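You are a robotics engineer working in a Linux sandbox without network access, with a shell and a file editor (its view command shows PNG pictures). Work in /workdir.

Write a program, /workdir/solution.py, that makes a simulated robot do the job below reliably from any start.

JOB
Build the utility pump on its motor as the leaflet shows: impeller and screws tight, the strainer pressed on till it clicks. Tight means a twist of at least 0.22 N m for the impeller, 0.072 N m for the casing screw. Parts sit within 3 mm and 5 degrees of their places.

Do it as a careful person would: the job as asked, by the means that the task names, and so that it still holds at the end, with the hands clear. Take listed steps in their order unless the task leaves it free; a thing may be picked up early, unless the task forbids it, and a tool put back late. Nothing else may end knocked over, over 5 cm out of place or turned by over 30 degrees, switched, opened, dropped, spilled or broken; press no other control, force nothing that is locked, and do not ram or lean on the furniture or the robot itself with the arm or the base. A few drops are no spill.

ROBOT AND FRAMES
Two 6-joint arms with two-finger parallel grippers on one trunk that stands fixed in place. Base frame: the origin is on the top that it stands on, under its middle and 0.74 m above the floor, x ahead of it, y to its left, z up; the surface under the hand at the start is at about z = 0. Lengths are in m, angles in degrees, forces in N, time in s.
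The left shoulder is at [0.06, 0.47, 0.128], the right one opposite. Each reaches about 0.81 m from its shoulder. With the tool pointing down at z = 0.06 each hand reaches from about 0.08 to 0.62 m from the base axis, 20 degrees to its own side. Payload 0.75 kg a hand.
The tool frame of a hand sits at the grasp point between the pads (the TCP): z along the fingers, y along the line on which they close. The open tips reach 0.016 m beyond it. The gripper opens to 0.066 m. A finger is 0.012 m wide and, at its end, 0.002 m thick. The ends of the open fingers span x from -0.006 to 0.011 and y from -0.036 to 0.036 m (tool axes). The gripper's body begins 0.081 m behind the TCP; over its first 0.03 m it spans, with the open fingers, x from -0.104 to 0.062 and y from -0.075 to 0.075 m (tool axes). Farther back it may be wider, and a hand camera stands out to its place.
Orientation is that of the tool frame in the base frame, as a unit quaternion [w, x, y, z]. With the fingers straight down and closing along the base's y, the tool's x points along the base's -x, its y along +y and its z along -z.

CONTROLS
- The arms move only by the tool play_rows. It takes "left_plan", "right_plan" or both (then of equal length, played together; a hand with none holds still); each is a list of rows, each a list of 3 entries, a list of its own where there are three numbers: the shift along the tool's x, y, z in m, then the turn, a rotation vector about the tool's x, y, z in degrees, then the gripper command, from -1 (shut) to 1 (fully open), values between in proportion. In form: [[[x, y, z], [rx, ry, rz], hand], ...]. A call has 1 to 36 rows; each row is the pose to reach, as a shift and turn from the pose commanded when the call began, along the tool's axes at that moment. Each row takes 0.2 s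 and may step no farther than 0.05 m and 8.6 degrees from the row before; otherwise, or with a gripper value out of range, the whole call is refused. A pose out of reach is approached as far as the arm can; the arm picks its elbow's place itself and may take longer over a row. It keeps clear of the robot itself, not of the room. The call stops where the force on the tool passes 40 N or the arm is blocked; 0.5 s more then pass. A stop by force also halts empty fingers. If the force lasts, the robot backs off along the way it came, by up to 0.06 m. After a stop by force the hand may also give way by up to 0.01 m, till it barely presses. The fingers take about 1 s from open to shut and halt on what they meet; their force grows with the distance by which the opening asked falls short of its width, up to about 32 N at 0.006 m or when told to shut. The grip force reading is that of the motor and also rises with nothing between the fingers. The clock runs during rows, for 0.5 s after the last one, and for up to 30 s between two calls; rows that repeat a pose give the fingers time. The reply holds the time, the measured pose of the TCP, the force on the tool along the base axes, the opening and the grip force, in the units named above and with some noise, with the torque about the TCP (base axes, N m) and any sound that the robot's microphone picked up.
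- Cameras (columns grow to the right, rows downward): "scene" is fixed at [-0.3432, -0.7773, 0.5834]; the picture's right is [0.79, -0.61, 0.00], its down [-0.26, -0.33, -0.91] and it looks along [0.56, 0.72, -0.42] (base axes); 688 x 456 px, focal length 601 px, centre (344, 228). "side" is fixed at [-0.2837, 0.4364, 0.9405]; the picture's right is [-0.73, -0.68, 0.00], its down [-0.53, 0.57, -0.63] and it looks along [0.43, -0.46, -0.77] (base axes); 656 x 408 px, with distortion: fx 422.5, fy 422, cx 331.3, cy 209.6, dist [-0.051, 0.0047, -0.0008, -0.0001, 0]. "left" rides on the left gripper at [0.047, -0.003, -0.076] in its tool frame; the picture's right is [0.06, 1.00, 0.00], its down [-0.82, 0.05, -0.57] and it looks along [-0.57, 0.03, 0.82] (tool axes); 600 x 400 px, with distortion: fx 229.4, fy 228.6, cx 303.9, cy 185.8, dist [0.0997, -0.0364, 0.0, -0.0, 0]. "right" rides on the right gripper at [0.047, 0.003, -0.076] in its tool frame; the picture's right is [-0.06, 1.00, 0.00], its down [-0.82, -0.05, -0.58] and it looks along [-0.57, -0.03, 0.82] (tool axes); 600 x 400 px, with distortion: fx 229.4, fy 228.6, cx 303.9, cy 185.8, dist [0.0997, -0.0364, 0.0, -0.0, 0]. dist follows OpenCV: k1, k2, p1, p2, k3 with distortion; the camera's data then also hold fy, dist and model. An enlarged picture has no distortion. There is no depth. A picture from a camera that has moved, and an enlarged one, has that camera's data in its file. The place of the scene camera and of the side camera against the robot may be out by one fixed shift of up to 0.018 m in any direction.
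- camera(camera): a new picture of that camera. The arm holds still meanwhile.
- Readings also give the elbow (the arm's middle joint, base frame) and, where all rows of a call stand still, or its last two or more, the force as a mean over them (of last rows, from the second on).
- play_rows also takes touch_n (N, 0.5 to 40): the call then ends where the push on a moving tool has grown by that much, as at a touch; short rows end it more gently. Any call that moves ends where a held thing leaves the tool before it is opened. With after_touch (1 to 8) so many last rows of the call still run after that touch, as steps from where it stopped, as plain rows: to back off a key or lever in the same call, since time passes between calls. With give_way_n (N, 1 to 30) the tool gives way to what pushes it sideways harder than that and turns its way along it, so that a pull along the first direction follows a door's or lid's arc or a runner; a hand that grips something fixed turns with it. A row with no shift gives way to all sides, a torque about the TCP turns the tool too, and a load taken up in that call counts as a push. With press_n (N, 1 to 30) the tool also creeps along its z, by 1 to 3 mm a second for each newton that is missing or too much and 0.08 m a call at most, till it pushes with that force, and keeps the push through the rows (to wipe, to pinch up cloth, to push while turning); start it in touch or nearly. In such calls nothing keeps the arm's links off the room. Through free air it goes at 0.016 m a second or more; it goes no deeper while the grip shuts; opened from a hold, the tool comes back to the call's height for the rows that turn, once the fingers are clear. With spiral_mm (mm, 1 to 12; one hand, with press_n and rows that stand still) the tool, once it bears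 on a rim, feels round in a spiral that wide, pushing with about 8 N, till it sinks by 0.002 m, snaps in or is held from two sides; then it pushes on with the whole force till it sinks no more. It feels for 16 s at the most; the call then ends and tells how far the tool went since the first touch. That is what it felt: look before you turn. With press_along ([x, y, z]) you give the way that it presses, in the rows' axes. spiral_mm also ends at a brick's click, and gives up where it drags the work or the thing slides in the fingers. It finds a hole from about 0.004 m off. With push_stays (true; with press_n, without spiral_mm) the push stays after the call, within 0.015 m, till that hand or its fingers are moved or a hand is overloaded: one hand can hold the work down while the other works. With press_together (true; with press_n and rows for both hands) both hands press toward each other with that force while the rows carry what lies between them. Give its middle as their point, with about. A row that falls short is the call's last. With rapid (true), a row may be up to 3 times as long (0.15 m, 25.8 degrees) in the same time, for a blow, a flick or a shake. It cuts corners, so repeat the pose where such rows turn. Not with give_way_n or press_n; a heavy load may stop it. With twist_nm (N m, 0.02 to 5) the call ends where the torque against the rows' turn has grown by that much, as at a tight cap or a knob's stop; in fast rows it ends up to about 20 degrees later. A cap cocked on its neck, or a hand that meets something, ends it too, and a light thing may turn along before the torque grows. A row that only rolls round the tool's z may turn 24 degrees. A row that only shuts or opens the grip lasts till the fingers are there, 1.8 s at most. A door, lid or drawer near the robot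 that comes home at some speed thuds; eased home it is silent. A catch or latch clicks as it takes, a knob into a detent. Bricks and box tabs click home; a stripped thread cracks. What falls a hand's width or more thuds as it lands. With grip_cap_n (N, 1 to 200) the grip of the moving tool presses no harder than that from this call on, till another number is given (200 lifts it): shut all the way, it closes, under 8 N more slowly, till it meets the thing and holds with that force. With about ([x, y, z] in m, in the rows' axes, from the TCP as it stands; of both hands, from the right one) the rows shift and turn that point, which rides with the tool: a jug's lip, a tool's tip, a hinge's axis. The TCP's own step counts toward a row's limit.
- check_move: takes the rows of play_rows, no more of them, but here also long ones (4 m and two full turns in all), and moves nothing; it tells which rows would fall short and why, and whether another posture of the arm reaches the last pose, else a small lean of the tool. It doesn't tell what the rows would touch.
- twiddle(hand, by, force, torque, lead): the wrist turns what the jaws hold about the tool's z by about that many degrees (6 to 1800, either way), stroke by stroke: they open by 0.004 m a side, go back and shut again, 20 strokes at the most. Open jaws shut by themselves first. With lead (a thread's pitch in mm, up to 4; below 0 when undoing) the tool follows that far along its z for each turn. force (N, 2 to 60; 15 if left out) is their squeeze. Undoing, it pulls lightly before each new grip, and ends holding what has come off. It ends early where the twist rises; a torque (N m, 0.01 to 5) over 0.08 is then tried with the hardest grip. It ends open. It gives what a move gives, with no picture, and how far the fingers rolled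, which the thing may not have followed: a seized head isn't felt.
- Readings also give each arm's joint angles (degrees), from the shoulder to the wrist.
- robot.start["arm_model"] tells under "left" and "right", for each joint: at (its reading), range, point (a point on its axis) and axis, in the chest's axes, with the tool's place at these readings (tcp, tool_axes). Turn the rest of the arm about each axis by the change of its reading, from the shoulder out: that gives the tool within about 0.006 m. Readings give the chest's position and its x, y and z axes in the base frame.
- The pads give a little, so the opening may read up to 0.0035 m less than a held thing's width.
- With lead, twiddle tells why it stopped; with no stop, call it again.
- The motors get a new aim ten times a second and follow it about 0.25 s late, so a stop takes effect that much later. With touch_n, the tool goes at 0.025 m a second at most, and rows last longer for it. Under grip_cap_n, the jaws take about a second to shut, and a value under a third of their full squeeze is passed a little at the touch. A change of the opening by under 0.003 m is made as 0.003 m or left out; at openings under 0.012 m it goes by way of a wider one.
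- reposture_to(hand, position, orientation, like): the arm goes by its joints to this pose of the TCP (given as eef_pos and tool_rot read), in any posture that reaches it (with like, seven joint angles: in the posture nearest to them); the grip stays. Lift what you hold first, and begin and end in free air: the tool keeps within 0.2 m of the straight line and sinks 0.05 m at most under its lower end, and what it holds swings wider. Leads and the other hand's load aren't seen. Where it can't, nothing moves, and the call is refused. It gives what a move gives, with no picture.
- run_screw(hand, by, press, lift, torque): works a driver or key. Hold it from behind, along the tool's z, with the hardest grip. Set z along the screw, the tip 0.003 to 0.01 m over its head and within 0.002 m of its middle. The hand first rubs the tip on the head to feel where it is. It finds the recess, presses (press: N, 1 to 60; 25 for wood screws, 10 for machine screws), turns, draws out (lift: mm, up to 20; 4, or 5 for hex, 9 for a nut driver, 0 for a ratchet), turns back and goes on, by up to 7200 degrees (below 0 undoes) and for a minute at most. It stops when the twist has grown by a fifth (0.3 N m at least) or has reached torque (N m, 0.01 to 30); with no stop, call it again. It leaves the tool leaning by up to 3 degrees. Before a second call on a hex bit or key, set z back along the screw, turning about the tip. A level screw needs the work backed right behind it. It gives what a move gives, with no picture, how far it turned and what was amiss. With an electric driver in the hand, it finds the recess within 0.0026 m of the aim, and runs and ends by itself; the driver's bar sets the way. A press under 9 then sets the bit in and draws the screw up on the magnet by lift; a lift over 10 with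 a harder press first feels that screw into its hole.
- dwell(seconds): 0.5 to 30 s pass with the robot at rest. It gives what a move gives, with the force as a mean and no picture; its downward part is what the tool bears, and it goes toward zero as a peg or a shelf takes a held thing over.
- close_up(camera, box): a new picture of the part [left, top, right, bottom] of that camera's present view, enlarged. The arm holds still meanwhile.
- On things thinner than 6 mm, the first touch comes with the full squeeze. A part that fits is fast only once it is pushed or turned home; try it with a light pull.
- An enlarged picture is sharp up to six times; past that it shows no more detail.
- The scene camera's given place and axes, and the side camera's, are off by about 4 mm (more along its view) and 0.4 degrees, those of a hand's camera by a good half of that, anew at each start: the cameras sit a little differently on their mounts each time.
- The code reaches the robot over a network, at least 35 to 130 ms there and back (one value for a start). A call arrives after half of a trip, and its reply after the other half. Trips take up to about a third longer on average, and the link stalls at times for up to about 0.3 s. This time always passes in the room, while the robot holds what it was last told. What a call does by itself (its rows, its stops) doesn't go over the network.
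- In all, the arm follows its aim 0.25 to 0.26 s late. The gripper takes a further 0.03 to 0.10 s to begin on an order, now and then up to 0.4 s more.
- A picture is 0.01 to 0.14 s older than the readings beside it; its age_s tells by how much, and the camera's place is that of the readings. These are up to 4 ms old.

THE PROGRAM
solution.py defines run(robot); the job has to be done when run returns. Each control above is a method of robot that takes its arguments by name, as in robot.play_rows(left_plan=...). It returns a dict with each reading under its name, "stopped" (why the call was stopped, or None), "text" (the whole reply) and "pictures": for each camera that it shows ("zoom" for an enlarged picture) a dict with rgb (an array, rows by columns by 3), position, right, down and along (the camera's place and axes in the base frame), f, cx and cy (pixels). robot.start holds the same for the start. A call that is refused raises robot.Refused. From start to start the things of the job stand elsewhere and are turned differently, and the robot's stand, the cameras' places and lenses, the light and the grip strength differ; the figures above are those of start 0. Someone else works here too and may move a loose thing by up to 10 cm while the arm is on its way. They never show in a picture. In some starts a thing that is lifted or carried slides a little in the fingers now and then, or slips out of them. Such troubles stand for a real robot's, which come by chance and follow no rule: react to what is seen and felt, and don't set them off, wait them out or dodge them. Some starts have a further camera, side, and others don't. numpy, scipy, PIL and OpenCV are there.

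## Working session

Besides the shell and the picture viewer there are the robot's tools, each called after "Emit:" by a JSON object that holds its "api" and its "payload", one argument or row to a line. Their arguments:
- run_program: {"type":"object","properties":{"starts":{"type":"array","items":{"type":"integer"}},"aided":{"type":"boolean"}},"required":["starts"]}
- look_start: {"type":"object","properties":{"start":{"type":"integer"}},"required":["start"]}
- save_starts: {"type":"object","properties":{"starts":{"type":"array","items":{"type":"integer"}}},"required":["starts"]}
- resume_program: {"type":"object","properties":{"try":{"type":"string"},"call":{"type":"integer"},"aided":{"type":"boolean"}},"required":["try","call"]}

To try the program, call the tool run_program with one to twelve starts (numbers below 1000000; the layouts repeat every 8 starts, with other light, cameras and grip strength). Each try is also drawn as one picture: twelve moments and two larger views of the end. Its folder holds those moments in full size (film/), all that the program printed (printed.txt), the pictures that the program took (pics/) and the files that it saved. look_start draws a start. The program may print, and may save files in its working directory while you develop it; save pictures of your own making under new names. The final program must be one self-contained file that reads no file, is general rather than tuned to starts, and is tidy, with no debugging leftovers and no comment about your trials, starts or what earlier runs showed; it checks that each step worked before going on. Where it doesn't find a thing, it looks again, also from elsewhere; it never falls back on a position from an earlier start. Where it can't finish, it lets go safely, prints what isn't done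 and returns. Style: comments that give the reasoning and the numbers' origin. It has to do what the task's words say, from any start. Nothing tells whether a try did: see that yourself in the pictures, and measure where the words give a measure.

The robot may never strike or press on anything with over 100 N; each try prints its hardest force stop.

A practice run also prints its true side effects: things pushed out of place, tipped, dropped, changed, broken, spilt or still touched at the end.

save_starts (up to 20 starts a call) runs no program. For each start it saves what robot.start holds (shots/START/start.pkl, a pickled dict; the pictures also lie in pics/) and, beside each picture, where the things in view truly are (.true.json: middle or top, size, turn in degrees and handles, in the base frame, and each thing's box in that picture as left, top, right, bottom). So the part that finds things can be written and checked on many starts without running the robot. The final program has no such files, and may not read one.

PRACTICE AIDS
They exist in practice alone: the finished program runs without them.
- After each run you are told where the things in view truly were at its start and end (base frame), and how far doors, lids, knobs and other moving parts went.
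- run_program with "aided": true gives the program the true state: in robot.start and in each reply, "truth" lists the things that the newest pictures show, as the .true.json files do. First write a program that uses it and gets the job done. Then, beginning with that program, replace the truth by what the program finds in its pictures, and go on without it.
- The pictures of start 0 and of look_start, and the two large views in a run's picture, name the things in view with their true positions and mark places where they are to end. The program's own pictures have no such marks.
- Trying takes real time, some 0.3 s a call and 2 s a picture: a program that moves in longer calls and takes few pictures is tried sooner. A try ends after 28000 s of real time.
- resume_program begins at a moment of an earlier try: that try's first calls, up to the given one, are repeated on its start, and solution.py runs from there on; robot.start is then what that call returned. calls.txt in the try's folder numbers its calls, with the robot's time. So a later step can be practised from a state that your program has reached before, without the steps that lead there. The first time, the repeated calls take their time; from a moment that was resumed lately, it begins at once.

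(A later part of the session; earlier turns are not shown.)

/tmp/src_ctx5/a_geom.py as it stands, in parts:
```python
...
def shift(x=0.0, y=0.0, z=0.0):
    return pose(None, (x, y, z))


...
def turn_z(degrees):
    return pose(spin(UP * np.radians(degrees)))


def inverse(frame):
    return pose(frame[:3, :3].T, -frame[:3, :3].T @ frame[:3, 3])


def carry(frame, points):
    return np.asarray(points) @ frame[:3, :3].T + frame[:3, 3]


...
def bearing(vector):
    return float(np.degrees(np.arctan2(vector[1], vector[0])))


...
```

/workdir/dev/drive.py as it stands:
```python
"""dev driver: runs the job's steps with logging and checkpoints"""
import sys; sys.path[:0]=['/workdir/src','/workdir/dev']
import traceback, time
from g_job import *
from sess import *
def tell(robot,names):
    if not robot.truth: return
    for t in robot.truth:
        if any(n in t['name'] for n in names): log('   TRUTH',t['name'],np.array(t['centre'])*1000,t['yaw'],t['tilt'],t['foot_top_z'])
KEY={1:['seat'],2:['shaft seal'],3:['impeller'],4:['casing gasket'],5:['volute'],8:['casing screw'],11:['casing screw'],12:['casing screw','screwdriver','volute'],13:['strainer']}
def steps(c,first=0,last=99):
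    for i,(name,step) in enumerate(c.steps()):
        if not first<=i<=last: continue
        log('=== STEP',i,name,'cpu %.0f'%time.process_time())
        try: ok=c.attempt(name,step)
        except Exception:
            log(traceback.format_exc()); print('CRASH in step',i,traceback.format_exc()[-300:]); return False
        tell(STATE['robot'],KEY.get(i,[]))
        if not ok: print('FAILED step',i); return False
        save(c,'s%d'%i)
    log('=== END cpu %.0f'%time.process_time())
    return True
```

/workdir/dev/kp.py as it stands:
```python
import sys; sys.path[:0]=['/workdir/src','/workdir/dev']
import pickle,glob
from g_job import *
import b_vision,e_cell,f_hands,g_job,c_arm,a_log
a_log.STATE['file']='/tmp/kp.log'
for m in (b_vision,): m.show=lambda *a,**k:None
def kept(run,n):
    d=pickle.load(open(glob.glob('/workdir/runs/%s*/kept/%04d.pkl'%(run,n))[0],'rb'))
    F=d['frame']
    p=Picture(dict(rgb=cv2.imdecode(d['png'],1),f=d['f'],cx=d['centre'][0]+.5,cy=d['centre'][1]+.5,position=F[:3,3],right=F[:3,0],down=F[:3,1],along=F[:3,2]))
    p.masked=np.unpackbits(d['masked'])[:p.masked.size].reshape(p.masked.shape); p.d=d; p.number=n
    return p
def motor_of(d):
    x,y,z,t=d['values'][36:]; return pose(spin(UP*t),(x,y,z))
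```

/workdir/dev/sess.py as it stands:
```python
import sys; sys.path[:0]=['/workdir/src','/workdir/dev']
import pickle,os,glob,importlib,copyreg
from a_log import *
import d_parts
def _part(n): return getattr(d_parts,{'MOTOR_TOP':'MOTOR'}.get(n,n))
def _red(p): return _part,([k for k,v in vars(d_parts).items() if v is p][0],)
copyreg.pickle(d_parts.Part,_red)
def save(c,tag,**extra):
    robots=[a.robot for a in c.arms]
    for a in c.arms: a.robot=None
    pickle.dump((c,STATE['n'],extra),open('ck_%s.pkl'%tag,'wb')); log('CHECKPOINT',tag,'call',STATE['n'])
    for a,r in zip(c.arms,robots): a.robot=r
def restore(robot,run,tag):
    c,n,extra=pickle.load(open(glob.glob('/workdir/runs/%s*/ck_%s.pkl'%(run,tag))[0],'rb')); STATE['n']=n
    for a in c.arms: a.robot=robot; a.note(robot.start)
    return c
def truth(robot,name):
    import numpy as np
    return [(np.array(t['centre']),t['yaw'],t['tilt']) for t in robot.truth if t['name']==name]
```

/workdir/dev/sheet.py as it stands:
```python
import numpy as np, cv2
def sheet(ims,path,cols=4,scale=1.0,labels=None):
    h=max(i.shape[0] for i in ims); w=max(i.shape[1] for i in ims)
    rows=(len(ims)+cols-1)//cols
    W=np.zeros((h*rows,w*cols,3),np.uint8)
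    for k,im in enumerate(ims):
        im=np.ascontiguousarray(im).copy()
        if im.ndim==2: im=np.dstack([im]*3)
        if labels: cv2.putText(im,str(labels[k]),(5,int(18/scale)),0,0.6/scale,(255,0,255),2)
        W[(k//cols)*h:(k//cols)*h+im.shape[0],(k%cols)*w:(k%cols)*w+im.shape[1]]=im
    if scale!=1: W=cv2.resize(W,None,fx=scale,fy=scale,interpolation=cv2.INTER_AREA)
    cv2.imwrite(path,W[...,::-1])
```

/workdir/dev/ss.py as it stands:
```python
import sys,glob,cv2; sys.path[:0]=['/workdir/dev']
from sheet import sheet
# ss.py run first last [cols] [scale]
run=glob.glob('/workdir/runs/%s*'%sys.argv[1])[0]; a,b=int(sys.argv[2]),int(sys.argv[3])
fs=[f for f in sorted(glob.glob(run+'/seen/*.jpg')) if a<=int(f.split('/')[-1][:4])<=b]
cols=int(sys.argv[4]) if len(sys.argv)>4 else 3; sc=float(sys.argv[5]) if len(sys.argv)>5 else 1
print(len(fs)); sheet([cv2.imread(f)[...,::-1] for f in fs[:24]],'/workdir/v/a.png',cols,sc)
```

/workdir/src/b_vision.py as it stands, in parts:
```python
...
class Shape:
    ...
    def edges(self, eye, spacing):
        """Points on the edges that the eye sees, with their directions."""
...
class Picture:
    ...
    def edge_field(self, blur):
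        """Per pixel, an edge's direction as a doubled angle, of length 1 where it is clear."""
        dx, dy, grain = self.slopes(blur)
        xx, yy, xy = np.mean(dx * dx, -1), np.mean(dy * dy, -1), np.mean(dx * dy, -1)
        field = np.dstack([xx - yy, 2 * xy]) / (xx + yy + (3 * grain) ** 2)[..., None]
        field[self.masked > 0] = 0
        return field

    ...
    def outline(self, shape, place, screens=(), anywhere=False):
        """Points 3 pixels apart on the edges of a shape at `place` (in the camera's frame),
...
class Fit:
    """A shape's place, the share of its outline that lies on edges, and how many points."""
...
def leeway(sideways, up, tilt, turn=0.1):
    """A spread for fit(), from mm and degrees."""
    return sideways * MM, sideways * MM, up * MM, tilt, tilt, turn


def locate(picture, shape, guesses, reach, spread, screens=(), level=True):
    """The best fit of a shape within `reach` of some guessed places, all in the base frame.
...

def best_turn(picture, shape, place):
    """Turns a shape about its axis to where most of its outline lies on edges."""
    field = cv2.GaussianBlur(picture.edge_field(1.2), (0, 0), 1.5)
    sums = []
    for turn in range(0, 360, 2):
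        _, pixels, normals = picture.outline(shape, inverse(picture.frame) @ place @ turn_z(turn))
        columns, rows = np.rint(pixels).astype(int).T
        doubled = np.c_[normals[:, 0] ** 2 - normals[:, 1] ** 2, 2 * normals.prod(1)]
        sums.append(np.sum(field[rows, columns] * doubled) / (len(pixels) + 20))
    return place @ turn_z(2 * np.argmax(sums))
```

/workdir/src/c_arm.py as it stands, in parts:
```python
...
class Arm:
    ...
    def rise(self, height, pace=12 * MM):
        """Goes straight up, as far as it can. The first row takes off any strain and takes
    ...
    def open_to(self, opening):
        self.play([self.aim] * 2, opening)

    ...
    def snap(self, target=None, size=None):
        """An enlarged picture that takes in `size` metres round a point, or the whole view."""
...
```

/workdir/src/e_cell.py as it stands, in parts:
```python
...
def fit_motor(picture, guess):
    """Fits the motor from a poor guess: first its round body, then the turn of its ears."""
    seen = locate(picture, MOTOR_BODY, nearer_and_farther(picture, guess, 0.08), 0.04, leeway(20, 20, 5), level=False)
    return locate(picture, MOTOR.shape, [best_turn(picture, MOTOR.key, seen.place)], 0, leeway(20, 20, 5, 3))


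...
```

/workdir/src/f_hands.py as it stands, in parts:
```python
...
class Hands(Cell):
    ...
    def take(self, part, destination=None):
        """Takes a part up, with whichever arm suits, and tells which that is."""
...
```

Emit:
{"api": "run_program", "payload": {
  "starts": [32,33,34,35,36,37,38,39],
  "aided": true
}}

```text
start 32: the program ran to its end; ended at 1774 s after 1460 calls; force stops 0; side effects: up driver is still touched; picture: runs/047_start32/film.png
truly, at the start (base frame, m): seal seat middle [0.115, 0.262, 0.005], turned -110.0 degrees; shaft seal middle [0.004, 0.246, 0.006], turned -70.0 degrees; casing gasket middle [0.201, 0.363, 0.016], turned -90.0 degrees; volute casing middle [0.29, -0.226, 0.025], turned -85.0 degrees; impeller middle [0.11, 0.167, 0.006], turned -81.0 degrees; casing screw middle [0.072, -0.126, 0.029], turned -109.0 degrees; casing screw middle [0.059, -0.163, 0.029], turned -109.0 degrees; casing screw middle [0.046, -0.201, 0.029], turned -109.0 degrees; inlet strainer middle [0.256, -0.388, 0.012], turned -78.0 degrees; leaflet middle [0.408, 0.125, 0.133], turned -85.0 degrees; gasket rest middle [0.201, 0.363, 0.007], turned -90.0 degrees; stubby screwdriver middle [0.038, -0.299, 0.054], turned 97.0 degrees; driver holder middle [0.04, -0.302, 0.018], turned -73.0 degrees
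truly, at the end (base frame, m): seal seat middle [0.176, 0.03, 0.105], turned -109.0 degrees; shaft seal middle [0.176, 0.03, 0.116], turned -42.0 degrees; casing gasket middle [0.176, 0.03, 0.102], turned -164.0 degrees; volute casing middle [0.184, 0.019, 0.129], turned -89.0 degrees; impeller middle [0.176, 0.03, 0.127], turned 148.0 degrees; inlet strainer middle [0.256, -0.388, 0.012], turned -78.0 degrees; stubby screwdriver middle [0.038, -0.298, 0.104], turned 93.0 degrees; driver holder middle [0.04, -0.302, 0.018], turned -73.0 degrees; screw holder middle [0.059, -0.163, 0.012], turned -109.0 degrees; gasket rest middle [0.201, 0.363, 0.007], turned -90.0 degrees; leaflet middle [0.408, 0.125, 0.133], turned -85.0 degrees
Trying to run screw 3 down: the fingers missed a screw's head.
Trying to tighten the screws and put the screwdriver back: a screw doesn't get tight.
Trying to tighten the screws and put the screwdriver back: the right arm finds no clear way.
Trying to tighten the screws and put the screwdriver back: the right arm finds no clear way.
Trying to tighten the screws and put the screwdriver back: the right arm finds no clear way.
FAILED step 12

start 33: the program ran to its end; ended at 1816 s after 1538 calls; force stops 0; side effects: none; picture: runs/047_start33/film.png
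truly, at the start (base frame, m): seal seat middle [0.008, 0.202, 0.005], turned -55.0 degrees; shaft seal middle [0.176, 0.189, 0.006], turned -99.0 degrees; casing gasket middle [0.249, 0.423, 0.016], turned -83.0 degrees; volute casing middle [0.189, -0.217, 0.025], turned -84.0 degrees; impeller middle [0.261, 0.263, 0.006], turned -94.0 degrees; casing screw middle [0.055, -0.118, 0.029], turned -82.0 degrees; casing screw middle [0.06, -0.158, 0.029], turned -82.0 degrees; casing screw middle [0.066, -0.198, 0.029], turned -82.0 degrees; inlet strainer middle [0.196, -0.399, 0.012], turned -112.0 degrees; gasket rest middle [0.249, 0.423, 0.007], turned -83.0 degrees; stubby screwdriver middle [0.02, -0.31, 0.054], turned 61.0 degrees; leaflet middle [0.483, -0.071, 0.133], turned -106.0 degrees; driver holder middle [0.02, -0.313, 0.018], turned -109.0 degrees
truly, at the end (base frame, m): seal seat middle [0.176, 0.03, 0.105], turned -29.0 degrees; shaft seal middle [0.176, 0.03, 0.116], turned -148.0 degrees; casing gasket middle [0.176, 0.029, 0.102], turned -165.0 degrees; volute casing middle [0.184, 0.019, 0.129], turned -89.0 degrees; impeller middle [0.176, 0.03, 0.127], turned 19.0 degrees; casing screw middle [0.142, -0.019, 0.119], turned 29.0 degrees; casing screw middle [0.142, 0.079, 0.119], turned 21.0 degrees; casing screw middle [0.236, 0.03, 0.119], turned 13.0 degrees; inlet strainer middle [0.176, 0.03, 0.153], turned -65.0 degrees; gasket rest middle [0.249, 0.423, 0.007], turned -83.0 degrees; screw holder middle [0.06, -0.158, 0.012], turned -82.0 degrees; leaflet middle [0.483, -0.071, 0.133], turned -106.0 degrees; stubby screwdriver middle [0.022, -0.31, 0.054], turned 75.0 degrees; driver holder middle [0.02, -0.313, 0.018], turned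 -109.0 degrees
Trying to run screw 3 down: the fingers missed a screw's head.

start 34: the program ran to its end; ended at 590 s after 478 calls; force stops 0; side effects: up screw1 is still touched; picture: runs/047_start34/film.png
truly, at the start (base frame, m): seal seat middle [0.016, 0.224, 0.005], turned -117.0 degrees; shaft seal middle [-0.083, 0.243, 0.006], turned -115.0 degrees; casing gasket middle [0.202, 0.328, 0.016], turned -91.0 degrees; volute casing middle [0.175, -0.173, 0.025], turned -73.0 degrees; impeller middle [0.098, 0.315, 0.006], turned -79.0 degrees; casing screw middle [-0.007, -0.103, 0.029], turned -58.0 degrees; casing screw middle [0.015, -0.137, 0.029], turned -58.0 degrees; casing screw middle [0.036, -0.171, 0.029], turned -58.0 degrees; inlet strainer middle [0.139, -0.339, 0.012], turned -66.0 degrees; gasket rest middle [0.202, 0.328, 0.007], turned -91.0 degrees; leaflet middle [0.393, 0.154, 0.133], turned -90.0 degrees; stubby screwdriver middle [0.026, -0.298, 0.054], turned 78.0 degrees; bearing box middle [0.611, -0.42, 0.04], turned -96.0 degrees; driver holder middle [0.027, -0.302, 0.018], turned -93.0 degrees
truly, at the end (base frame, m): seal seat middle [0.126, 0.08, 0.105], turned -98.0 degrees; shaft seal middle [0.126, 0.08, 0.116], turned -74.0 degrees; casing gasket middle [0.126, 0.08, 0.102], turned -169.0 degrees; volute casing middle [0.134, 0.068, 0.129], turned -91.0 degrees; impeller middle [0.126, 0.08, 0.127], turned 62.0 degrees; casing screw middle [-0.007, -0.103, 0.029], turned -58.0 degrees; casing screw middle [0.091, 0.132, 0.23], turned -49.0 degrees; inlet strainer middle [0.139, -0.339, 0.012], turned -66.0 degrees; stubby screwdriver middle [0.026, -0.298, 0.054], turned 78.0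 degrees; gasket rest middle [0.202, 0.328, 0.007], turned -91.0 degrees; leaflet middle [0.393, 0.154, 0.133], turned -90.0 degrees; driver holder middle [0.027, -0.302, 0.018], turned -93.0 degrees; screw holder middle [0.015, -0.137, 0.012], turned -58.0 degrees; bearing box middle [0.611, -0.42, 0.04], turned -96.0 degrees
Trying to put screw 2 in: the hole for the screw doesn't show.
Trying to put screw 2 in: the left arm finds no clear way.
Trying to put screw 2 in: the left arm finds no clear way.
Trying to put screw 2 in: the left arm finds no clear way.
FAILED step 7

start 35: the program ran to its end; ended at 653 s after 535 calls; force stops 0; side effects: up screw1 is still touched; picture: runs/047_start35/film.png
truly, at the start (base frame, m): seal seat middle [0.017, 0.243, 0.005], turned -60.0 degrees; shaft seal middle [0.064, 0.308, 0.006], turned -68.0 degrees; casing gasket middle [0.202, 0.353, 0.016], turned -91.0 degrees; volute casing middle [0.23, -0.197, 0.025], turned -76.0 degrees; impeller middle [0.028, 0.124, 0.006], turned -103.0 degrees; casing screw middle [0.041, -0.136, 0.029], turned -55.0 degrees; casing screw middle [0.064, -0.169, 0.029], turned -55.0 degrees; casing screw middle [0.087, -0.201, 0.029], turned -55.0 degrees; inlet strainer middle [0.194, -0.35, 0.012], turned -104.0 degrees; gasket rest middle [0.202, 0.353, 0.007], turned -91.0 degrees; stubby screwdriver middle [0.064, -0.308, 0.054], turned 52.0 degrees; driver holder middle [0.064, -0.312, 0.018], turned -118.0 degrees
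truly, at the end (base frame, m): seal seat middle [0.176, 0.03, 0.105], turned -34.0 degrees; shaft seal middle [0.176, 0.03, 0.116], turned -55.0 degrees; casing gasket middle [0.176, 0.03, 0.102], turned -166.0 degrees; volute casing middle [0.185, 0.018, 0.129], turned -89.0 degrees; impeller middle [0.176, 0.03, 0.127], turned 97.0 degrees; casing screw middle [0.041, -0.136, 0.029], turned -55.0 degrees; casing screw middle [0.134, 0.042, 0.244], turned -62.0 degrees; casing screw middle [0.236, 0.03, 0.124], turned -69.0 degrees; inlet strainer middle [0.194, -0.35, 0.012], turned -104.0 degrees; gasket rest middle [0.202, 0.353, 0.007], turned -91.0 degrees; screw holder middle [0.064, -0.169, 0.012], turned -55.0 degrees; leaflet middle [0.449, -0.073, 0.133], turned -93.0 degrees; stubby screwdriver middle [0.064, -0.308, 0.054], turned 52.0 degrees; driver holder middle [0.064, -0.312, 0.018], turned -118.0 degrees
Trying to put screw 2 in: the screw doesn't go into its hole.
Trying to put screw 2 in: the right arm finds no clear way.
Trying to put screw 2 in: the right arm finds no clear way.
Trying to put screw 2 in: the right arm finds no clear way.
FAILED step 7

start 36: the program ran to its end; ended at 620 s after 533 calls; force stops 0; side effects: up gasket on the floor; picture: runs/047_start36/film.png
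truly, at the start (base frame, m): seal seat middle [0.024, 0.257, 0.005], turned -53.0 degrees; shaft seal middle [0.137, 0.185, 0.006], turned -53.0 degrees; casing gasket middle [0.268, 0.395, 0.016], turned -85.0 degrees; volute casing middle [0.294, -0.206, 0.025], turned -81.0 degrees; impeller middle [0.149, 0.254, 0.006], turned -116.0 degrees; casing screw middle [0.038, -0.095, 0.029], turned -108.0 degrees; casing screw middle [0.026, -0.133, 0.029], turned -108.0 degrees; casing screw middle [0.013, -0.171, 0.029], turned -108.0 degrees; inlet strainer middle [0.189, -0.363, 0.012], turned -59.0 degrees; gasket rest middle [0.268, 0.395, 0.007], turned -85.0 degrees; stubby screwdriver middle [0.063, -0.309, 0.054], turned 87.0 degrees; leaflet middle [0.492, 0.158, 0.133], turned -105.0 degrees; driver holder middle [0.065, -0.312, 0.018], turned -83.0 degrees
truly, at the end (base frame, m): seal seat middle [0.176, 0.03, 0.105], turned -30.0 degrees; shaft seal middle [0.176, 0.03, 0.116], turned -114.0 degrees; casing gasket middle [-2.543, 1.696, -0.698], turned -77.0 degrees; volute casing middle [0.294, -0.206, 0.025], turned -81.0 degrees; impeller middle [0.176, 0.03, 0.127], turned 17.0 degrees; casing screw middle [0.038, -0.095, 0.029], turned -108.0 degrees; casing screw middle [0.026, -0.133, 0.029], turned -108.0 degrees; casing screw middle [0.013, -0.171, 0.029], turned -108.0 degrees; inlet strainer middle [0.189, -0.363, 0.012], turned -59.0 degrees; screw holder middle [0.026, -0.133, 0.012], turned -108.0 degrees; stubby screwdriver middle [0.063, -0.309, 0.054], turned 87.0 degrees; driver holder middle [0.065, -0.312, 0.018], turned -83.0 degrees; leaflet middle [0.492, 0.158, 0.133], turned -105.0 degrees; gasket rest middle [0.268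, 0.396, 0.007], turned -85.0 degrees
Trying to fit the gasket: the gasket doesn't show on the motor.
Trying to fit the gasket: the gasket is nowhere to be seen.
Trying to fit the gasket: the gasket is nowhere to be seen.
Trying to fit the gasket: the gasket doesn't show on the motor.
FAILED step 4

start 37: the program ran to its end; ended at 215 s after 203 calls; force stops 0; side effects: none; picture: runs/047_start37/film.png
truly, at the start (base frame, m): seal seat middle [0.197, -0.154, 0.005], turned 93.0 degrees; shaft seal middle [0.112, -0.061, 0.006], turned 96.0 degrees; casing gasket middle [0.137, -0.291, 0.016], turned 116.0 degrees; volute casing middle [0.016, 0.265, 0.025], turned 106.0 degrees; impeller middle [0.032, -0.11, 0.006], turned 116.0 degrees; casing screw middle [0.271, 0.126, 0.029], turned 121.0 degrees; casing screw middle [0.251, 0.161, 0.029], turned 121.0 degrees; casing screw middle [0.23, 0.195, 0.029], turned 121.0 degrees; inlet strainer middle [0.175, 0.374, 0.012], turned 74.0 degrees; screw holder middle [0.251, 0.161, 0.012], turned 121.0 degrees; gasket rest middle [0.137, -0.291, 0.007], turned 116.0 degrees; stubby screwdriver middle [0.245, 0.461, 0.054], turned -95.0 degrees; driver holder middle [0.243, 0.464, 0.018], turned 95.0 degrees
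truly, at the end (base frame, m): seal seat middle [0.124, 0.07, 0.105], turned 112.0 degrees; shaft seal middle [0.124, 0.07, 0.116], turned 100.0 degrees; casing gasket middle [0.137, -0.291, 0.016], turned 116.0 degrees; volute casing middle [0.016, 0.265, 0.025], turned 106.0 degrees; impeller middle [0.032, -0.11, 0.006], turned 116.0 degrees; casing screw middle [0.271, 0.126, 0.029], turned 121.0 degrees; casing screw middle [0.251, 0.161, 0.029], turned 121.0 degrees; casing screw middle [0.23, 0.195, 0.029], turned 121.0 degrees; inlet strainer middle [0.175, 0.374, 0.012], turned 74.0 degrees; gasket rest middle [0.137, -0.291, 0.007], turned 116.0 degrees; stubby screwdriver middle [0.245, 0.461, 0.054], turned -95.0 degrees; driver holder middle [0.243, 0.464, 0.018], turned 95.0 degrees; leaflet middle [-0.206, 0.132, 0.133], turned 83.0 degrees; screw holder middle [0.251, 0.161, 0.012], turned 121.0 degrees
Trying to screw the impeller on: the fingers came down on the impeller.
Trying to screw the impeller on: something holds the right hand back.
Trying to screw the impeller on: the fingers came down on the impeller.
Trying to screw the impeller on: the fingers came down on the impeller.
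FAILED step 3

start 38: the program ran to its end; ended at 1882 s after 1472 calls; force stops 1, the hardest at 40 N; side effects: none; picture: runs/047_start38/film.png
truly, at the start (base frame, m): seal seat middle [0.107, 0.207, 0.005], turned -118.0 degrees; shaft seal middle [0.058, 0.297, 0.006], turned -61.0 degrees; casing gasket middle [0.265, 0.391, 0.016], turned -97.0 degrees; volute casing middle [0.233, -0.204, 0.025], turned -71.0 degrees; impeller middle [0.03, 0.162, 0.006], turned -52.0 degrees; casing screw middle [0.093, -0.132, 0.029], turned -113.0 degrees; casing screw middle [0.077, -0.168, 0.029], turned -113.0 degrees; casing screw middle [0.062, -0.205, 0.029], turned -113.0 degrees; inlet strainer middle [0.204, -0.348, 0.012], turned -83.0 degrees; gasket rest middle [0.265, 0.391, 0.007], turned -97.0 degrees; stubby screwdriver middle [0.037, -0.312, 0.054], turned 81.0 degrees; leaflet middle [0.49, -0.071, 0.133], turned -79.0 degrees; driver holder middle [0.039, -0.315, 0.018], turned -89.0 degrees
truly, at the end (base frame, m): seal seat middle [0.176, 0.03, 0.105], turned -111.0 degrees; shaft seal middle [0.176, 0.03, 0.116], turned -45.0 degrees; casing gasket middle [0.176, 0.03, 0.102], turned -164.0 degrees; volute casing middle [0.184, 0.018, 0.129], turned -90.0 degrees; impeller middle [0.176, 0.03, 0.127], turned 98.0 degrees; casing screw middle [0.142, -0.019, 0.119], turned 33.0 degrees; casing screw middle [0.142, 0.079, 0.119], turned 27.0 degrees; casing screw middle [0.236, 0.03, 0.119], turned -52.0 degrees; inlet strainer middle [0.175, 0.03, 0.153], turned -43.0 degrees; gasket rest middle [0.264, 0.391, 0.007], turned -97.0 degrees; screw holder middle [0.077, -0.168, 0.012], turned -113.0 degrees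; leaflet middle [0.49, -0.071, 0.133], turned -79.0 degrees; stubby screwdriver middle [0.038, -0.311, 0.054], turned 99.0 degrees; driver holder middle [0.039, -0.316, 0.018], turned -89.0 degrees
Trying to screw the impeller on: the impeller doesn't show in the fingers as it should.
Trying to run screw 3 down: the fingers missed a screw's head.
Trying to tighten the screws and put the screwdriver back: the screwdriver has shifted in the fingers.
Trying to press the strainer on: the right arm can't reach [0.17 0.04 0.18].
Trying to press the strainer on: the right arm can't reach [0.18 0.04 0.18].
Trying to press the strainer on: the right arm can't reach [0.18 0.04 0.18].

start 39: the program ran to its end; ended at 348 s after 374 calls; force stops 0; side effects: none; picture: runs/047_start39/film.png
truly, at the start (base frame, m): seal seat middle [0.036, 0.229, 0.005], turned -107.0 degrees; shaft seal middle [-0.038, 0.166, 0.006], turned -94.0 degrees; casing gasket middle [0.231, 0.377, 0.016], turned -128.0 degrees; volute casing middle [0.281, -0.207, 0.025], turned -89.0 degrees; impeller middle [0.257, 0.225, 0.006], turned -76.0 degrees; casing screw middle [0.017, -0.115, 0.029], turned -76.0 degrees; casing screw middle [0.027, -0.154, 0.029], turned -76.0 degrees; casing screw middle [0.037, -0.193, 0.029], turned -76.0 degrees; inlet strainer middle [0.228, -0.396, 0.012], turned -61.0 degrees; leaflet middle [0.476, 0.14, 0.133], turned -79.0 degrees; gasket rest middle [0.231, 0.377, 0.007], turned -128.0 degrees; stubby screwdriver middle [0.05, -0.284, 0.054], turned 83.0 degrees; driver holder middle [0.052, -0.287, 0.018], turned -87.0 degrees
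truly, at the end (base frame, m): seal seat middle [0.036, 0.229, 0.005], turned -107.0 degrees; shaft seal middle [-0.038, 0.166, 0.006], turned -94.0 degrees; casing gasket middle [0.231, 0.377, 0.016], turned -128.0 degrees; volute casing middle [0.281, -0.207, 0.025], turned -89.0 degrees; impeller middle [0.257, 0.225, 0.006], turned -76.0 degrees; casing screw middle [0.017, -0.115, 0.029], turned -76.0 degrees; casing screw middle [0.027, -0.154, 0.029], turned -76.0 degrees; casing screw middle [0.037, -0.193, 0.029], turned -76.0 degrees; inlet strainer middle [0.228, -0.396, 0.012], turned -61.0 degrees; stubby screwdriver middle [0.05, -0.284, 0.054], turned 83.0 degrees; driver holder middle [0.052, -0.287, 0.018], turned -87.0 degrees; leaflet middle [0.476, 0.14, 0.133], turned -79.0 degrees; gasket rest middle [0.231, 0.377, 0.007], turned -128.0 degrees; screw holder middle [0.027, -0.154, 0.012], turned -76.0 degrees
Trying to find the motor and the parts: the left hand's camera can't make out the motor.
Trying to find the motor and the parts: the left hand's camera can't make out the motor.
Trying to find the motor and the parts: the left hand's camera can't make out the motor.
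Trying to find the motor and the parts: the left hand's camera can't make out the motor.
FAILED step 0
```

```bash
cd /workdir
grep -h -v -e '  land' runs/047_start39/log.txt | cut -c1-130 | sed -n 1,32p
```

```text
[0 0s] === STEP 0 find the motor and the parts cpu 0
[1 0s]     locate 0.90 281 [-1.8  -4.69  2.58] [0.17 0.04 0.05]
[1 0s] calibration 0 surprise 5.9 [-1.8  -4.69  2.58] [0.17 0.04 0.05]
[11 8s]     locate 0.77 907 [ 3.04 -0.22 -1.54] [-1.35 -0.87  0.  ]
[11 8s]     locate 0.72 1043 [-0.04  0.01 -0.1 ] [0.02 0.04 0.01]
[14 10s]     locate 0.76 954 [ 0.5  -0.94 -1.72] [-0.   1.6 -0. ]
[14 10s]     locate 0.72 1081 [ 0. -0. -0.] [-0.04 -0.05  0.04]
[14 10s] calibration 0 surprise 245.5 [ 1.03  5.98 -1.86] [  1.79   0.24 110.03]
[17 13s]     locate 0.79 945 [ 2.01 -3.99 -2.4 ] [-0.14  1.86  0.  ]
[17 13s]     locate 0.73 1089 [ 0.01  0.   -0.01] [ 0.03 -0.05 -0.13]
[17 13s] calibration 0 surprise 1.0 [ 2.03 -3.96 -2.56] [-0.11  1.81 -0.12]
[20 16s]     locate 0.65 988 [-1.12 -0.82  0.96] [-1.27  1.36 -0.  ]
[20 16s]     locate 0.63 1113 [-0.   -0.03 -0.02] [-0.01  0.01 -0.04]
[20 16s] calibration 0 surprise 30385.8 [1086.98 -409.25  478.47] [-55.68   7.3  -79.75]
[20 16s] calibration starts afresh
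[23 19s]     locate 0.62 1018 [ 3.66 -3.12  4.02] [-2.51  2.59 -0.  ]
[23 19s]     locate 0.60 1160 [-0.01  0.04  0.04] [ 0.04  0.01 -0.06]
[23 19s] calibration 0 surprise 374.2 [2.18 0.22 0.99] [  -0.15   -2.89 -124.42]
[26 21s]     locate 0.59 995 [ 4.29 -0.84 -0.18] [-1.37  0.82 -0.  ]
[26 21s]     locate 0.59 1121 [-0.02  0.03  0.05] [0.01 0.03 0.79]
[26 21s] calibration 0 surprise 340.4 [ 4.   -0.3  -4.85] [   1.62    0.25 -125.57]
[26 21s] calibration starts afresh
[29 24s]     locate 0.69 948 [-0.64 -1.08 -2.74] [0.32 1.03 0.  ]
[29 24s]     locate 0.66 1078 [ 0.    0.02 -0.02] [ 0.09 -0.08 -0.71]
[29 24s] calibration 0 surprise 313.5 [ 8.67 -3.91 -3.04] [  -1.26    0.13 -124.7 ]
[32 27s]     locate 0.65 935 [ 2.48 -4.04 -1.79] [-0.53  1.84 -0.  ]
[32 27s]     locate 0.64 1022 [ 0. -0. -0.] [0.   0.01 0.24]
[32 27s] calibration 0 surprise 247.6 [-3.67 -1.13 -2.47] [  1.25   1.33 110.33]
[32 27s] calibration starts afresh
[35 30s]     locate 0.75 944 [ 0.01 -1.09 -2.47] [0.16 1.43 0.  ]
[35 30s]     locate 0.73 1074 [0.   0.01 0.02] [ 0.05  0.   -0.92]
[35 30s] calibration 0 surprise 315.5 [ 6.16 -6.01 -2.69] [  -1.77    0.09 -124.89]
```

```bash
cd /workdir; python3 dev/ss.py 047_start39 11 20 3 0.7
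```

```text
8
```

View /workdir/v/a.png

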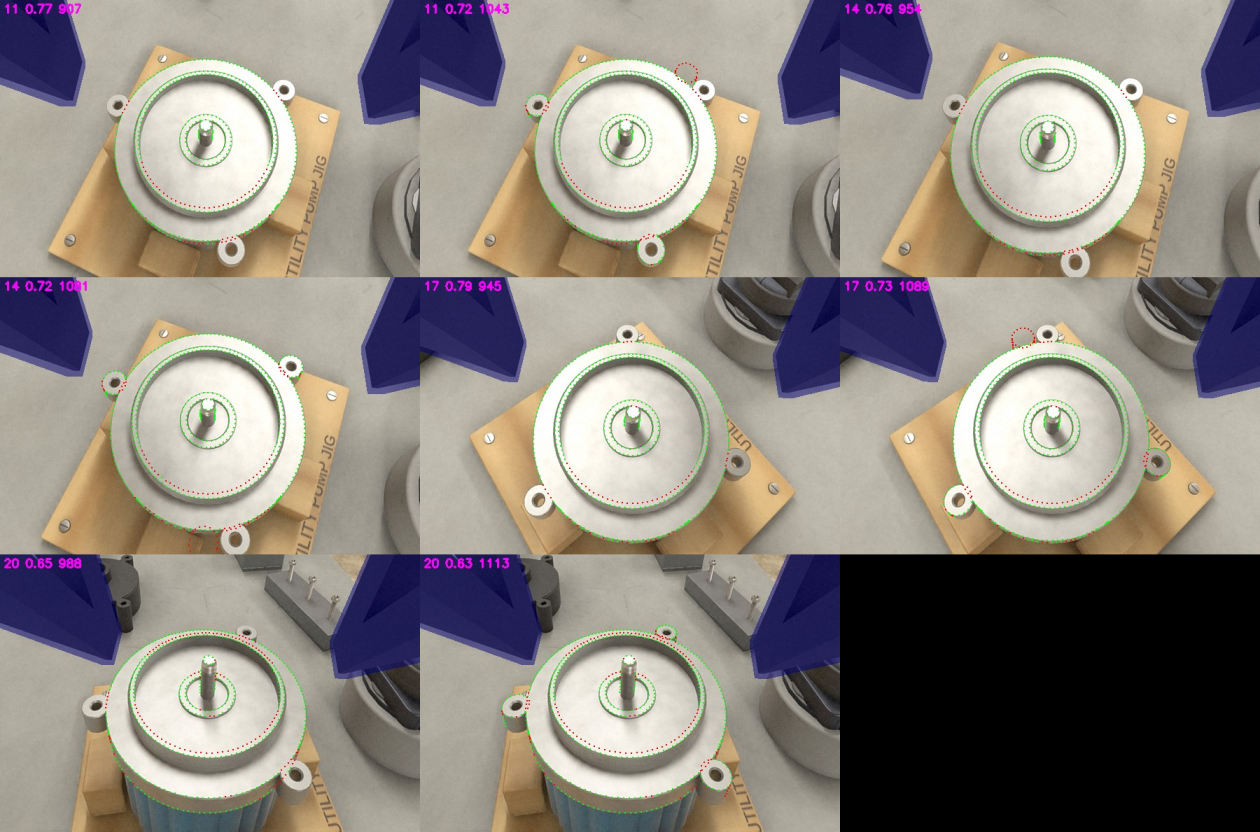

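```bash
cd /workdir; python3 - <<'E'
def sub(f,a,b,n=1):
    s=open(f).read(); assert a in s,(f,a); open(f,'w').write(s.replace(a,b,n))
f='src/b_vision.py'
s=open(f).read(); i=s.index('def best_turn(')
s=s[:i]+'''def best_turn(picture, shape, place):
    """Turns a shape about its axis to where most of its outline lies on edges. Two of three
    ears match at a wrong turn too, so the likeliest few are fitted and compared."""
    field = cv2.GaussianBlur(picture.edge_field(1.2), (0, 0), 1.5)
    sums = []
    for turn in range(360):
        _, pixels, normals = picture.outline(shape, inverse(picture.frame) @ place @ turn_z(turn))
        columns, rows = np.rint(pixels).astype(int).T
        doubled = np.c_[normals[:, 0] ** 2 - normals[:, 1] ** 2, 2 * normals.prod(1)]
        sums.append(np.sum(field[rows, columns] * doubled) / (len(pixels) + 20))
    peaks = [turn for turn in np.argsort(sums)[::-1] if sums[turn] >= np.take(sums, turn + np.arange(-6, 7), mode="wrap").max()]
    return max((locate(picture, shape, [place @ turn_z(turn)], 0, leeway(0.2, 0.2, 0.1, 2)) for turn in peaks[:5]),
               key=Fit.merit).place
'''
open(f,'w').write(s)
E
cat > /tmp/t5.py <<'E'
import sys,re,time; sys.path[:0]=['/workdir/dev']
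from kp import *
t=time.time(); out=[]
for n in (11,14,17,20,23,26,29,32,35,38,41):
    p=kept('047_start39',n); M=motor_of(p.d) if n>11 else shift(.172,.03,.1); seen=fit_motor(p,M)
    out.append('%.2f:%.0f'%(seen.score,bearing(seen.place[:3,0])))
print(*out,time.time()-t)
E
python3 /tmp/t5.py; grep -h -v -e calibration -e identify -e locate runs/047_start37/log.txt | awk '/STEP 3/{p=1} p' | cut -c1-190 | head -24
```

```text
0.75:-5 0.75:-5 0.75:-5 0.63:-4 0.60:-4 0.59:-5 0.66:-5 0.65:-5 0.73:-5 0.74:-5 0.68:-5 6.28031325340271
[167 170s] === STEP 3 screw the impeller on cpu 21
[171 178s] approach impeller right lean 0 turn -0
[173 180s] play_rows ["right hand out of reach, approached as far as the arm can: row 4 (row 4: the arm would meet the robot's body; short by 0.004 m and 1.0 degrees)"]
[173 180s]   land [2.87 2.59 4.98] 3.09 [ 0.18  0.61 -1.14 -0.18  0.45  0.1 ] [0.4 0.8 3. ]
[174 181s]   land [ 0.77 -1.09  0.07] 0.60 [ 0.45  0.77 -0.21  0.19 -0.69  3.23] [0.7 1.1 3.9]
[175 183s]   land [ 0.36 -1.13 -0.73] 0.32 [ 0.48  0.86 -0.33  0.28 -0.7   2.86] [ 1.8 -4.1  1.4]
[177 185s] play_rows ["right hand out of reach, approached as far as the arm can: row 3 (row 3: the arm would meet the robot's body; short by 0.005 m and 0.0 degrees)"]
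[177 185s] TROUBLE screw the impeller on the fingers came down on the impeller
[180 188s] approach impeller right lean 0 turn 3
[182 190s]   land [-0.17  0.27  5.12] 0.19 [ 0.48  0.86 -0.33  0.28 -0.7   2.86] [0.7 0.3 4.3]
[183 192s] play_rows ["right hand out of reach, approached as far as the arm can: row 5 (row 5: the arm would meet the robot's body; short by 0.003 m and 1.0 degrees)"]
[183 192s]   land [2.61 0.18 3.11] 2.17 [ 0.43  1.41  0.06  0.32 -1.61  2.62] [0.8 0.4 2.6]
[183 192s] TROUBLE screw the impeller on something holds the right hand back
[187 196s] approach impeller right lean 0 turn 0
[189 198s]   land [ 0.13 -3.05 -0.36] 0.34 [0. 0. 0. 0. 0. 0.] [0.8 0.2 2.1]
[190 200s]   land [ 0.68 -1.21 -0.37] 0.16 [ 0.07  0.26 -0.48 -0.17 -0.07  0.07] [ 1.1 -2.3  2.8]
[191 202s]   land [0.06 0.02 0.64] 0.13 [ 0.09  0.33 -0.64 -0.08 -0.02 -0.03] [1.3 1.1 3.3]
[193 203s] play_rows ["right hand out of reach, approached as far as the arm can: row 2 (row 2: the arm would meet the robot's body; short by 0.004 m and 0.0 degrees)"]
[193 203s] TROUBLE screw the impeller on the fingers came down on the impeller
[196 206s] approach impeller right lean 0 turn -0
[198 208s]   land [0.2  1.45 6.93] 0.16 [ 0.09  0.33 -0.64 -0.08 -0.02 -0.03] [1.  2.4 3.7]
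[199 210s]   land [-0.69 -1.11 -1.7 ] 0.18 [ 0.06  0.95  0.08  0.06 -1.25 -0.09] [0.2 1.3 4.3]
[200 212s]   land [1.   1.48 0.91] 0.25 [ 0.01  0.93 -0.31 -0.09 -0.83 -0.18] [0.8 0.8 3.2]
[201 214s]   land [ 0.34 -0.05  1.31] 0.15 [ 0.11  0.88 -0.01  0.07 -0.97  0.02] [1.7 0.4 3.3]
```

```bash
cd /workdir; grep -h -v -e calibration -e identify -e locate -e '  land' runs/047_start36/log.txt | awk '/STEP 4/{p=1} p' | cut -c1-190 | head -22; for s in 32 33 34 35 38; do echo $s; grep -h -e 'held gasket' -e 'on motor gasket' runs/047_start$s/log.txt | cut -c1-120; done
```

```text
[301 367s] === STEP 4 fit the gasket cpu 34
[304 373s] approach gasket left lean 0 turn -12
[311 380s] shut 4.5 [-0.33  0.44  0.47] [2.61 1.25 2.68]
[313 381s] held gasket 0.72 [  3.27 -46.02  11.91] [-0.85  0.28] open 4.5
[316 386s] held gasket 0.66 [  3.04 -46.01  11.82] [-0.74  0.24] open 4.3
[317 386s] line up [ 0.53 -0.7  55.28]
[323 395s] held gasket 0.69 [  2.94 -46.06  11.79] [-0.63  0.36] open 4.3
[324 395s] line up [-0.28  0.21 23.08]
[334 408s]   push 0 [-1.51  0.83  7.02] [ 1.3 -1.9  4. ]
[335 409s]   push 0 [-0.15  1.19  0.63] [ 2.4 -2.4  3.7]
[336 410s]   push 0 [-0.15  1.19  0.23] [0.6 4.1 1.7]
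[337 412s]   push 5 [ 0.04  1.28 -0.38] [ 1.6 -0.2  9.1]
[338 413s]   push 10 [ 0.11  1.33 -0.68] [ 0.7  0.6 11.2]
[346 426s]   push 0 [-0.37 -0.33 12.19] [ 0.7 -0.8  3.6]
[347 427s]   push 0 [-0.45 -0.31  6.08] [ 1.6 -2.5  3. ]
[348 429s]   push 0 [-1.72 -0.34 -0.  ] [ 2.4 -3.7  3.7]
[349 430s]   push 0 [-1.83 -0.35 -0.3 ] [0.19 0.02 2.28]
[350 432s]   push 5 [-2.02 -0.79 -1.18] [ 0.5 -1.4  6.4]
[351 433s]   push 10 [-2.24 -1.15 -2.17] [-0.3  4.4  4.5]
[359 448s]   push 0 [-0.13 -0.25  8.91] [ 1.2 -1.3  3.8]
[360 449s]   push 0 [ 0.04 -1.05  4.32] [ 0.7 -0.2  3.2]
[361 450s]   push 0 [-0.06 -0.96  3.82] [ 1.5 -4.7 10.4]
32
[284 337s] held gasket 0.67 [  3.64 -46.07  11.31] [-0.24  0.65] open 4.5
[287 341s] held gasket 0.61 [  3.49 -46.06  11.33] [-0.36  0.68] open 4.5
[292 347s] held gasket 0.63 [  3.39 -46.05  11.37] [-0.29  0.73] open 4.5
[333 401s] on motor gasket 0.88 [ 0.09 -0.28  0.54] [-0.82 -0.88  0.01] high 1.6
33
[282 333s] held gasket 0.56 [  3.3  -46.33  10.41] [3.17 0.83] open 4.5
[285 338s] held gasket 0.55 [  3.14 -46.2   10.79] [0.31 0.04] open 4.5
[290 344s] held gasket 0.59 [  3.09 -46.01  11.15] [-0.32  0.6 ] open 4.5
[296 351s] held gasket 0.59 [  3.12 -45.97  11.2 ] [-0.35  0.59] open 4.5
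[338 407s] on motor gasket 0.81 [-0.24 -0.29 -0.11] [-1.37 -0.73 -0.  ] high 1.2
34
[292 347s] held gasket 0.64 [  4.01 -46.13  11.4 ] [-0.58  0.24] open 4.9
[295 351s] held gasket 0.56 [  3.74 -46.19  11.25] [-0.35  0.39] open 4.9
[301 359s] held gasket 0.54 [  3.59 -46.08  11.38] [-0.75  0.79] open 4.9
[347 423s] on motor gasket 0.81 [-0.25 -0.51  0.82] [-0.95 -1.07  0.01] high 2.0
35
[296 341s] held gasket 0.64 [  2.51 -46.15  12.04] [-0.05  0.39] open 4.6
[299 346s] held gasket 0.56 [  2.64 -46.13  11.94] [0.03 0.22] open 4.6
[303 350s] held gasket 0.55 [  2.62 -45.97  12.17] [-0.32  0.55] open 4.6
[352 417s] on motor gasket 0.81 [-0.28 -0.29  0.39] [-1.07 -0.98 -0.  ] high 1.6
38
[318 388s] held gasket 0.63 [  3.37 -46.12  10.79] [-0.18  0.36] open 4.6
[321 393s] held gasket 0.56 [  3.25 -46.13  10.48] [-0.2   0.25] open 4.6
[327 401s] held gasket 0.58 [  3.18 -45.98  10.56] [-0.46  0.72] open 4.6
[330 403s] held gasket 0.59 [  3.16 -46.02  10.57] [-0.52  0.76] open 4.6
[374 462s] on motor gasket 0.90 [-0.03 -0.38  0.52] [-1.22 -1.06 -0.  ] high 1.9
```

```bash
cd /workdir; grep -h -v -e calibration -e identify -e locate -e '  land' runs/047_start36/log.txt | awk '/STEP 4/{p=1} p' | cut -c1-190 | sed -n 23,33p; awk '$1>=322 && $1<=333 {print $1,$3,$16,$17,$18,$19}' runs/047_start36/moves.txt; sed -n '324,368p' runs/047_start36/calls.txt | awk '{printf "%s:%s ",$1,$2}'; ls runs/047_start36/film; python3 dev/ss.py 047_start36 322 372 3 0.7
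```

```text
[362 452s]   push 5 [-1.17  0.29 -1.25] [-0.1 -0.8  4.2]
[363 453s]   push 5 [-1.37  0.47 -1.76] [ 0.26 -0.4   5.68]
[364 455s]   push 10 [-1.81  1.93 -4.64] [-0.4  4.1  5.2]
[365 456s]   push 10 [-1.81  1.93 -4.64] [-0.57  3.87  5.77]
[371 462s] on motor gasket 0.33 [0.55 2.03 4.15] [-5.5   3.86 -0.1 ] high 9.9
[371 462s] TROUBLE fit the gasket the gasket doesn't show on the motor
[376 466s] on motor gasket 0.32 [0.67 2.36 4.37] [-6.21  4.37 -0.07] high 10.8
[381 469s] play_rows ['heard: thud']
[436 521s] TROUBLE fit the gasket the gasket is nowhere to be seen
[442 527s] on motor gasket 0.34 [0.68 2.16 4.23] [-5.77  4.18 -0.32] high 10.3
[502 582s] TROUBLE fit the gasket the gasket is nowhere to be seen
322 6 0.0043 2.7 -2.7 3.4
325 2 0.0043 1.3 0.5 3.2
326 1 0.0043 0.7 -0.6 3.9
327 1 0.0043 1.1 -1.6 3.3
328 2 0.0123 2.38 -4.87 1.45
329 5 0.0123 1.8 -1.2 -4.6
331 2 0.0043 -5.3 12.0 -0.1
332 6 0.0043 2.1 -1.0 4.2
333 6 0.0043 0.0 2.8 2.1
324:395.5 325:396.7 326:397.4 327:398.2 328:400.1 329:401.7 330:401.8 331:402.7 332:404.5 333:406.3 334:407.6 335:409.0 336:410.4 337:411.8 338:413.3 339:414.7 340:416.2 341:416.3 342:419.3 343:421.1 344:422.9 345:424.6 346:426.0 347:427.4 348:428.7 349:430.1 350:431.5 351:432.9 352:434.2 353:435.8 354:435.9 355:440.7 356:442.6 357:444.3 358:446.3 359:447.7 360:449.1 361:450.4 362:451.8 363:453.2 364:454.6 365:456.0 366:457.4 367:459.0 368:459.1 00_0s.png
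01_23s.png
02_61s.png
03_85s.png
04_110s.png
05_138s.png
06_197s.png
07_244s.png
08_311s.png
09_388s.png
10_533s.png
11_620s.png
4
```

View /workdir/v/a.png

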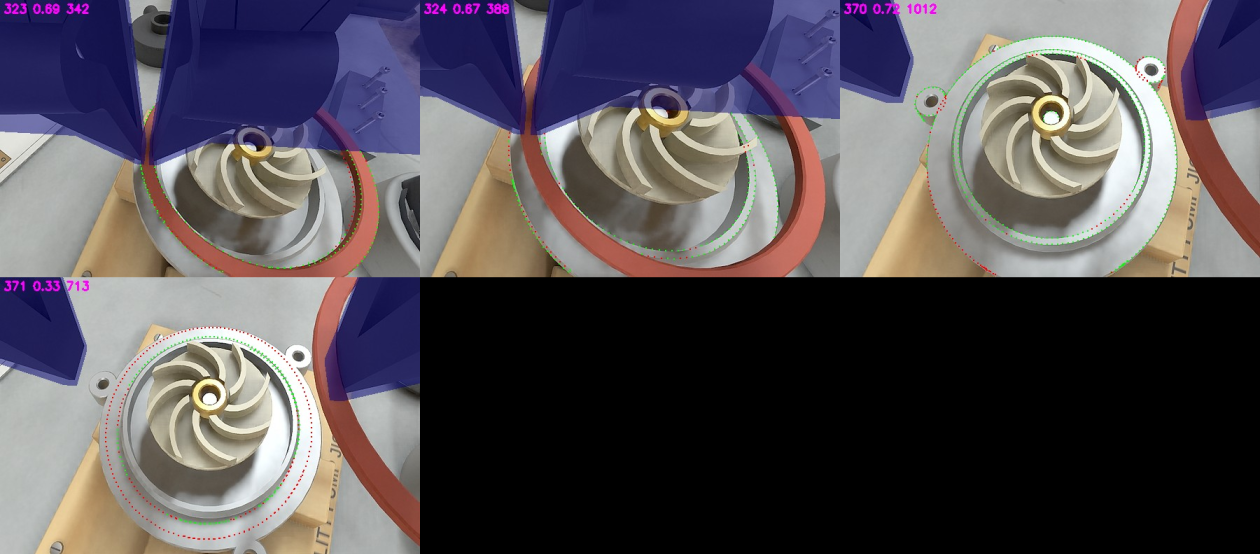

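```bash
cd /workdir; grep -h CHECKPOINT runs/047_start3[2-8]/log.txt | awk '{printf "%s:%s ",$4,$6; if($4=="s0") printf "\n"}' | tail -8 | cut -c1-200; cat > solution.py <<'E'
import sys; sys.path[:0]=['/workdir/src','/workdir/dev']
from drive import *
from sheet import sheet
def run(robot):
    robot=Spy(robot); c=restore(robot,'047_start36','s3'); a=c.arms[0]
    a.aim=np.radians([float(v) for v in [l for l in open('/workdir/runs/047_start36/moves.txt') if l.startswith('327 ')][0].split()[3:9]])
    ims=[]
    def pic():
        ims.append(a.snap(carry(a.tool,(0,-.012,.012)),0.06).rgb[::-1,::-1]); log(a.opening,a.force,[ (t['centre'],t['tilt']) for t in robot.truth if t['name']=='casing gasket'])
    pic(); a.open_to(0.0123); pic(); a.rise(0.01); pic(); a.rise(0.02); pic(); a.open_to(0.03); pic(); a.open_to(0.066); pic()
    sheet(ims,'/workdir/v/a.png',3,0.75)
E
```

```text
s0:135 
s1:171 s2:205 s3:272 s4:333 s5:374 s6:418 s7:499 s8:532 s9:593 s10:645 s11:728 s0:143 
s1:179 s2:211 s3:270 s4:338 s5:373 s6:414 s7:454 s8:490 s9:561 s10:655 s11:738 s12:1501 s13:1538 s0:146 
s1:182 s2:216 s3:279 s4:347 s5:392 s6:433 s0:139 
s1:183 s2:216 s3:283 s4:352 s5:398 s6:442 s0:137 
s1:180 s2:235 s3:301 s0:86 
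s1:129 s2:167 s0:138 
s1:177 s2:210 s3:306 s4:374 s5:410 s6:444 s7:479 s8:523 s9:582 s10:640 s11:727 s12:1332 s13:1472 
```

Emit:
{"api": "resume_program", "payload": {
  "try": "047_start36",
  "call": 327,
  "aided": true
}}

```text
start 36: the program ran to its end; ended at 406 s after 11 calls; force stops 0; side effects: up gasket is still touched; picture: runs/048_start36/film.png
truly, at the start (base frame, m): seal seat middle [0.024, 0.257, 0.005], turned -53.0 degrees; shaft seal middle [0.137, 0.185, 0.006], turned -53.0 degrees; casing gasket middle [0.268, 0.395, 0.016], turned -85.0 degrees; volute casing middle [0.294, -0.206, 0.025], turned -81.0 degrees; impeller middle [0.149, 0.254, 0.006], turned -116.0 degrees; casing screw middle [0.038, -0.095, 0.029], turned -108.0 degrees; casing screw middle [0.026, -0.133, 0.029], turned -108.0 degrees; casing screw middle [0.013, -0.171, 0.029], turned -108.0 degrees; inlet strainer middle [0.189, -0.363, 0.012], turned -59.0 degrees; gasket rest middle [0.268, 0.395, 0.007], turned -85.0 degrees; stubby screwdriver middle [0.063, -0.309, 0.054], turned 87.0 degrees; leaflet middle [0.492, 0.158, 0.133], turned -105.0 degrees; driver holder middle [0.065, -0.312, 0.018], turned -83.0 degrees
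truly, at the end (base frame, m): seal seat middle [0.176, 0.03, 0.105], turned -30.0 degrees; shaft seal middle [0.176, 0.03, 0.116], turned -114.0 degrees; casing gasket middle [0.154, 0.03, 0.115], turned -172.0 degrees; volute casing middle [0.294, -0.206, 0.025], turned -81.0 degrees; impeller middle [0.176, 0.03, 0.127], turned 17.0 degrees; casing screw middle [0.038, -0.095, 0.029], turned -108.0 degrees; casing screw middle [0.026, -0.133, 0.029], turned -108.0 degrees; casing screw middle [0.013, -0.171, 0.029], turned -108.0 degrees; inlet strainer middle [0.189, -0.363, 0.012], turned -59.0 degrees; screw holder middle [0.026, -0.133, 0.012], turned -108.0 degrees; leaflet middle [0.492, 0.158, 0.133], turned -105.0 degrees; stubby screwdriver middle [0.063, -0.309, 0.054], turned 87.0 degrees; driver holder middle [0.065, -0.312, 0.018], turned -83.0 degrees; gasket rest middle [0.268, 0.396, 0.007], turned -85.0 degrees
```

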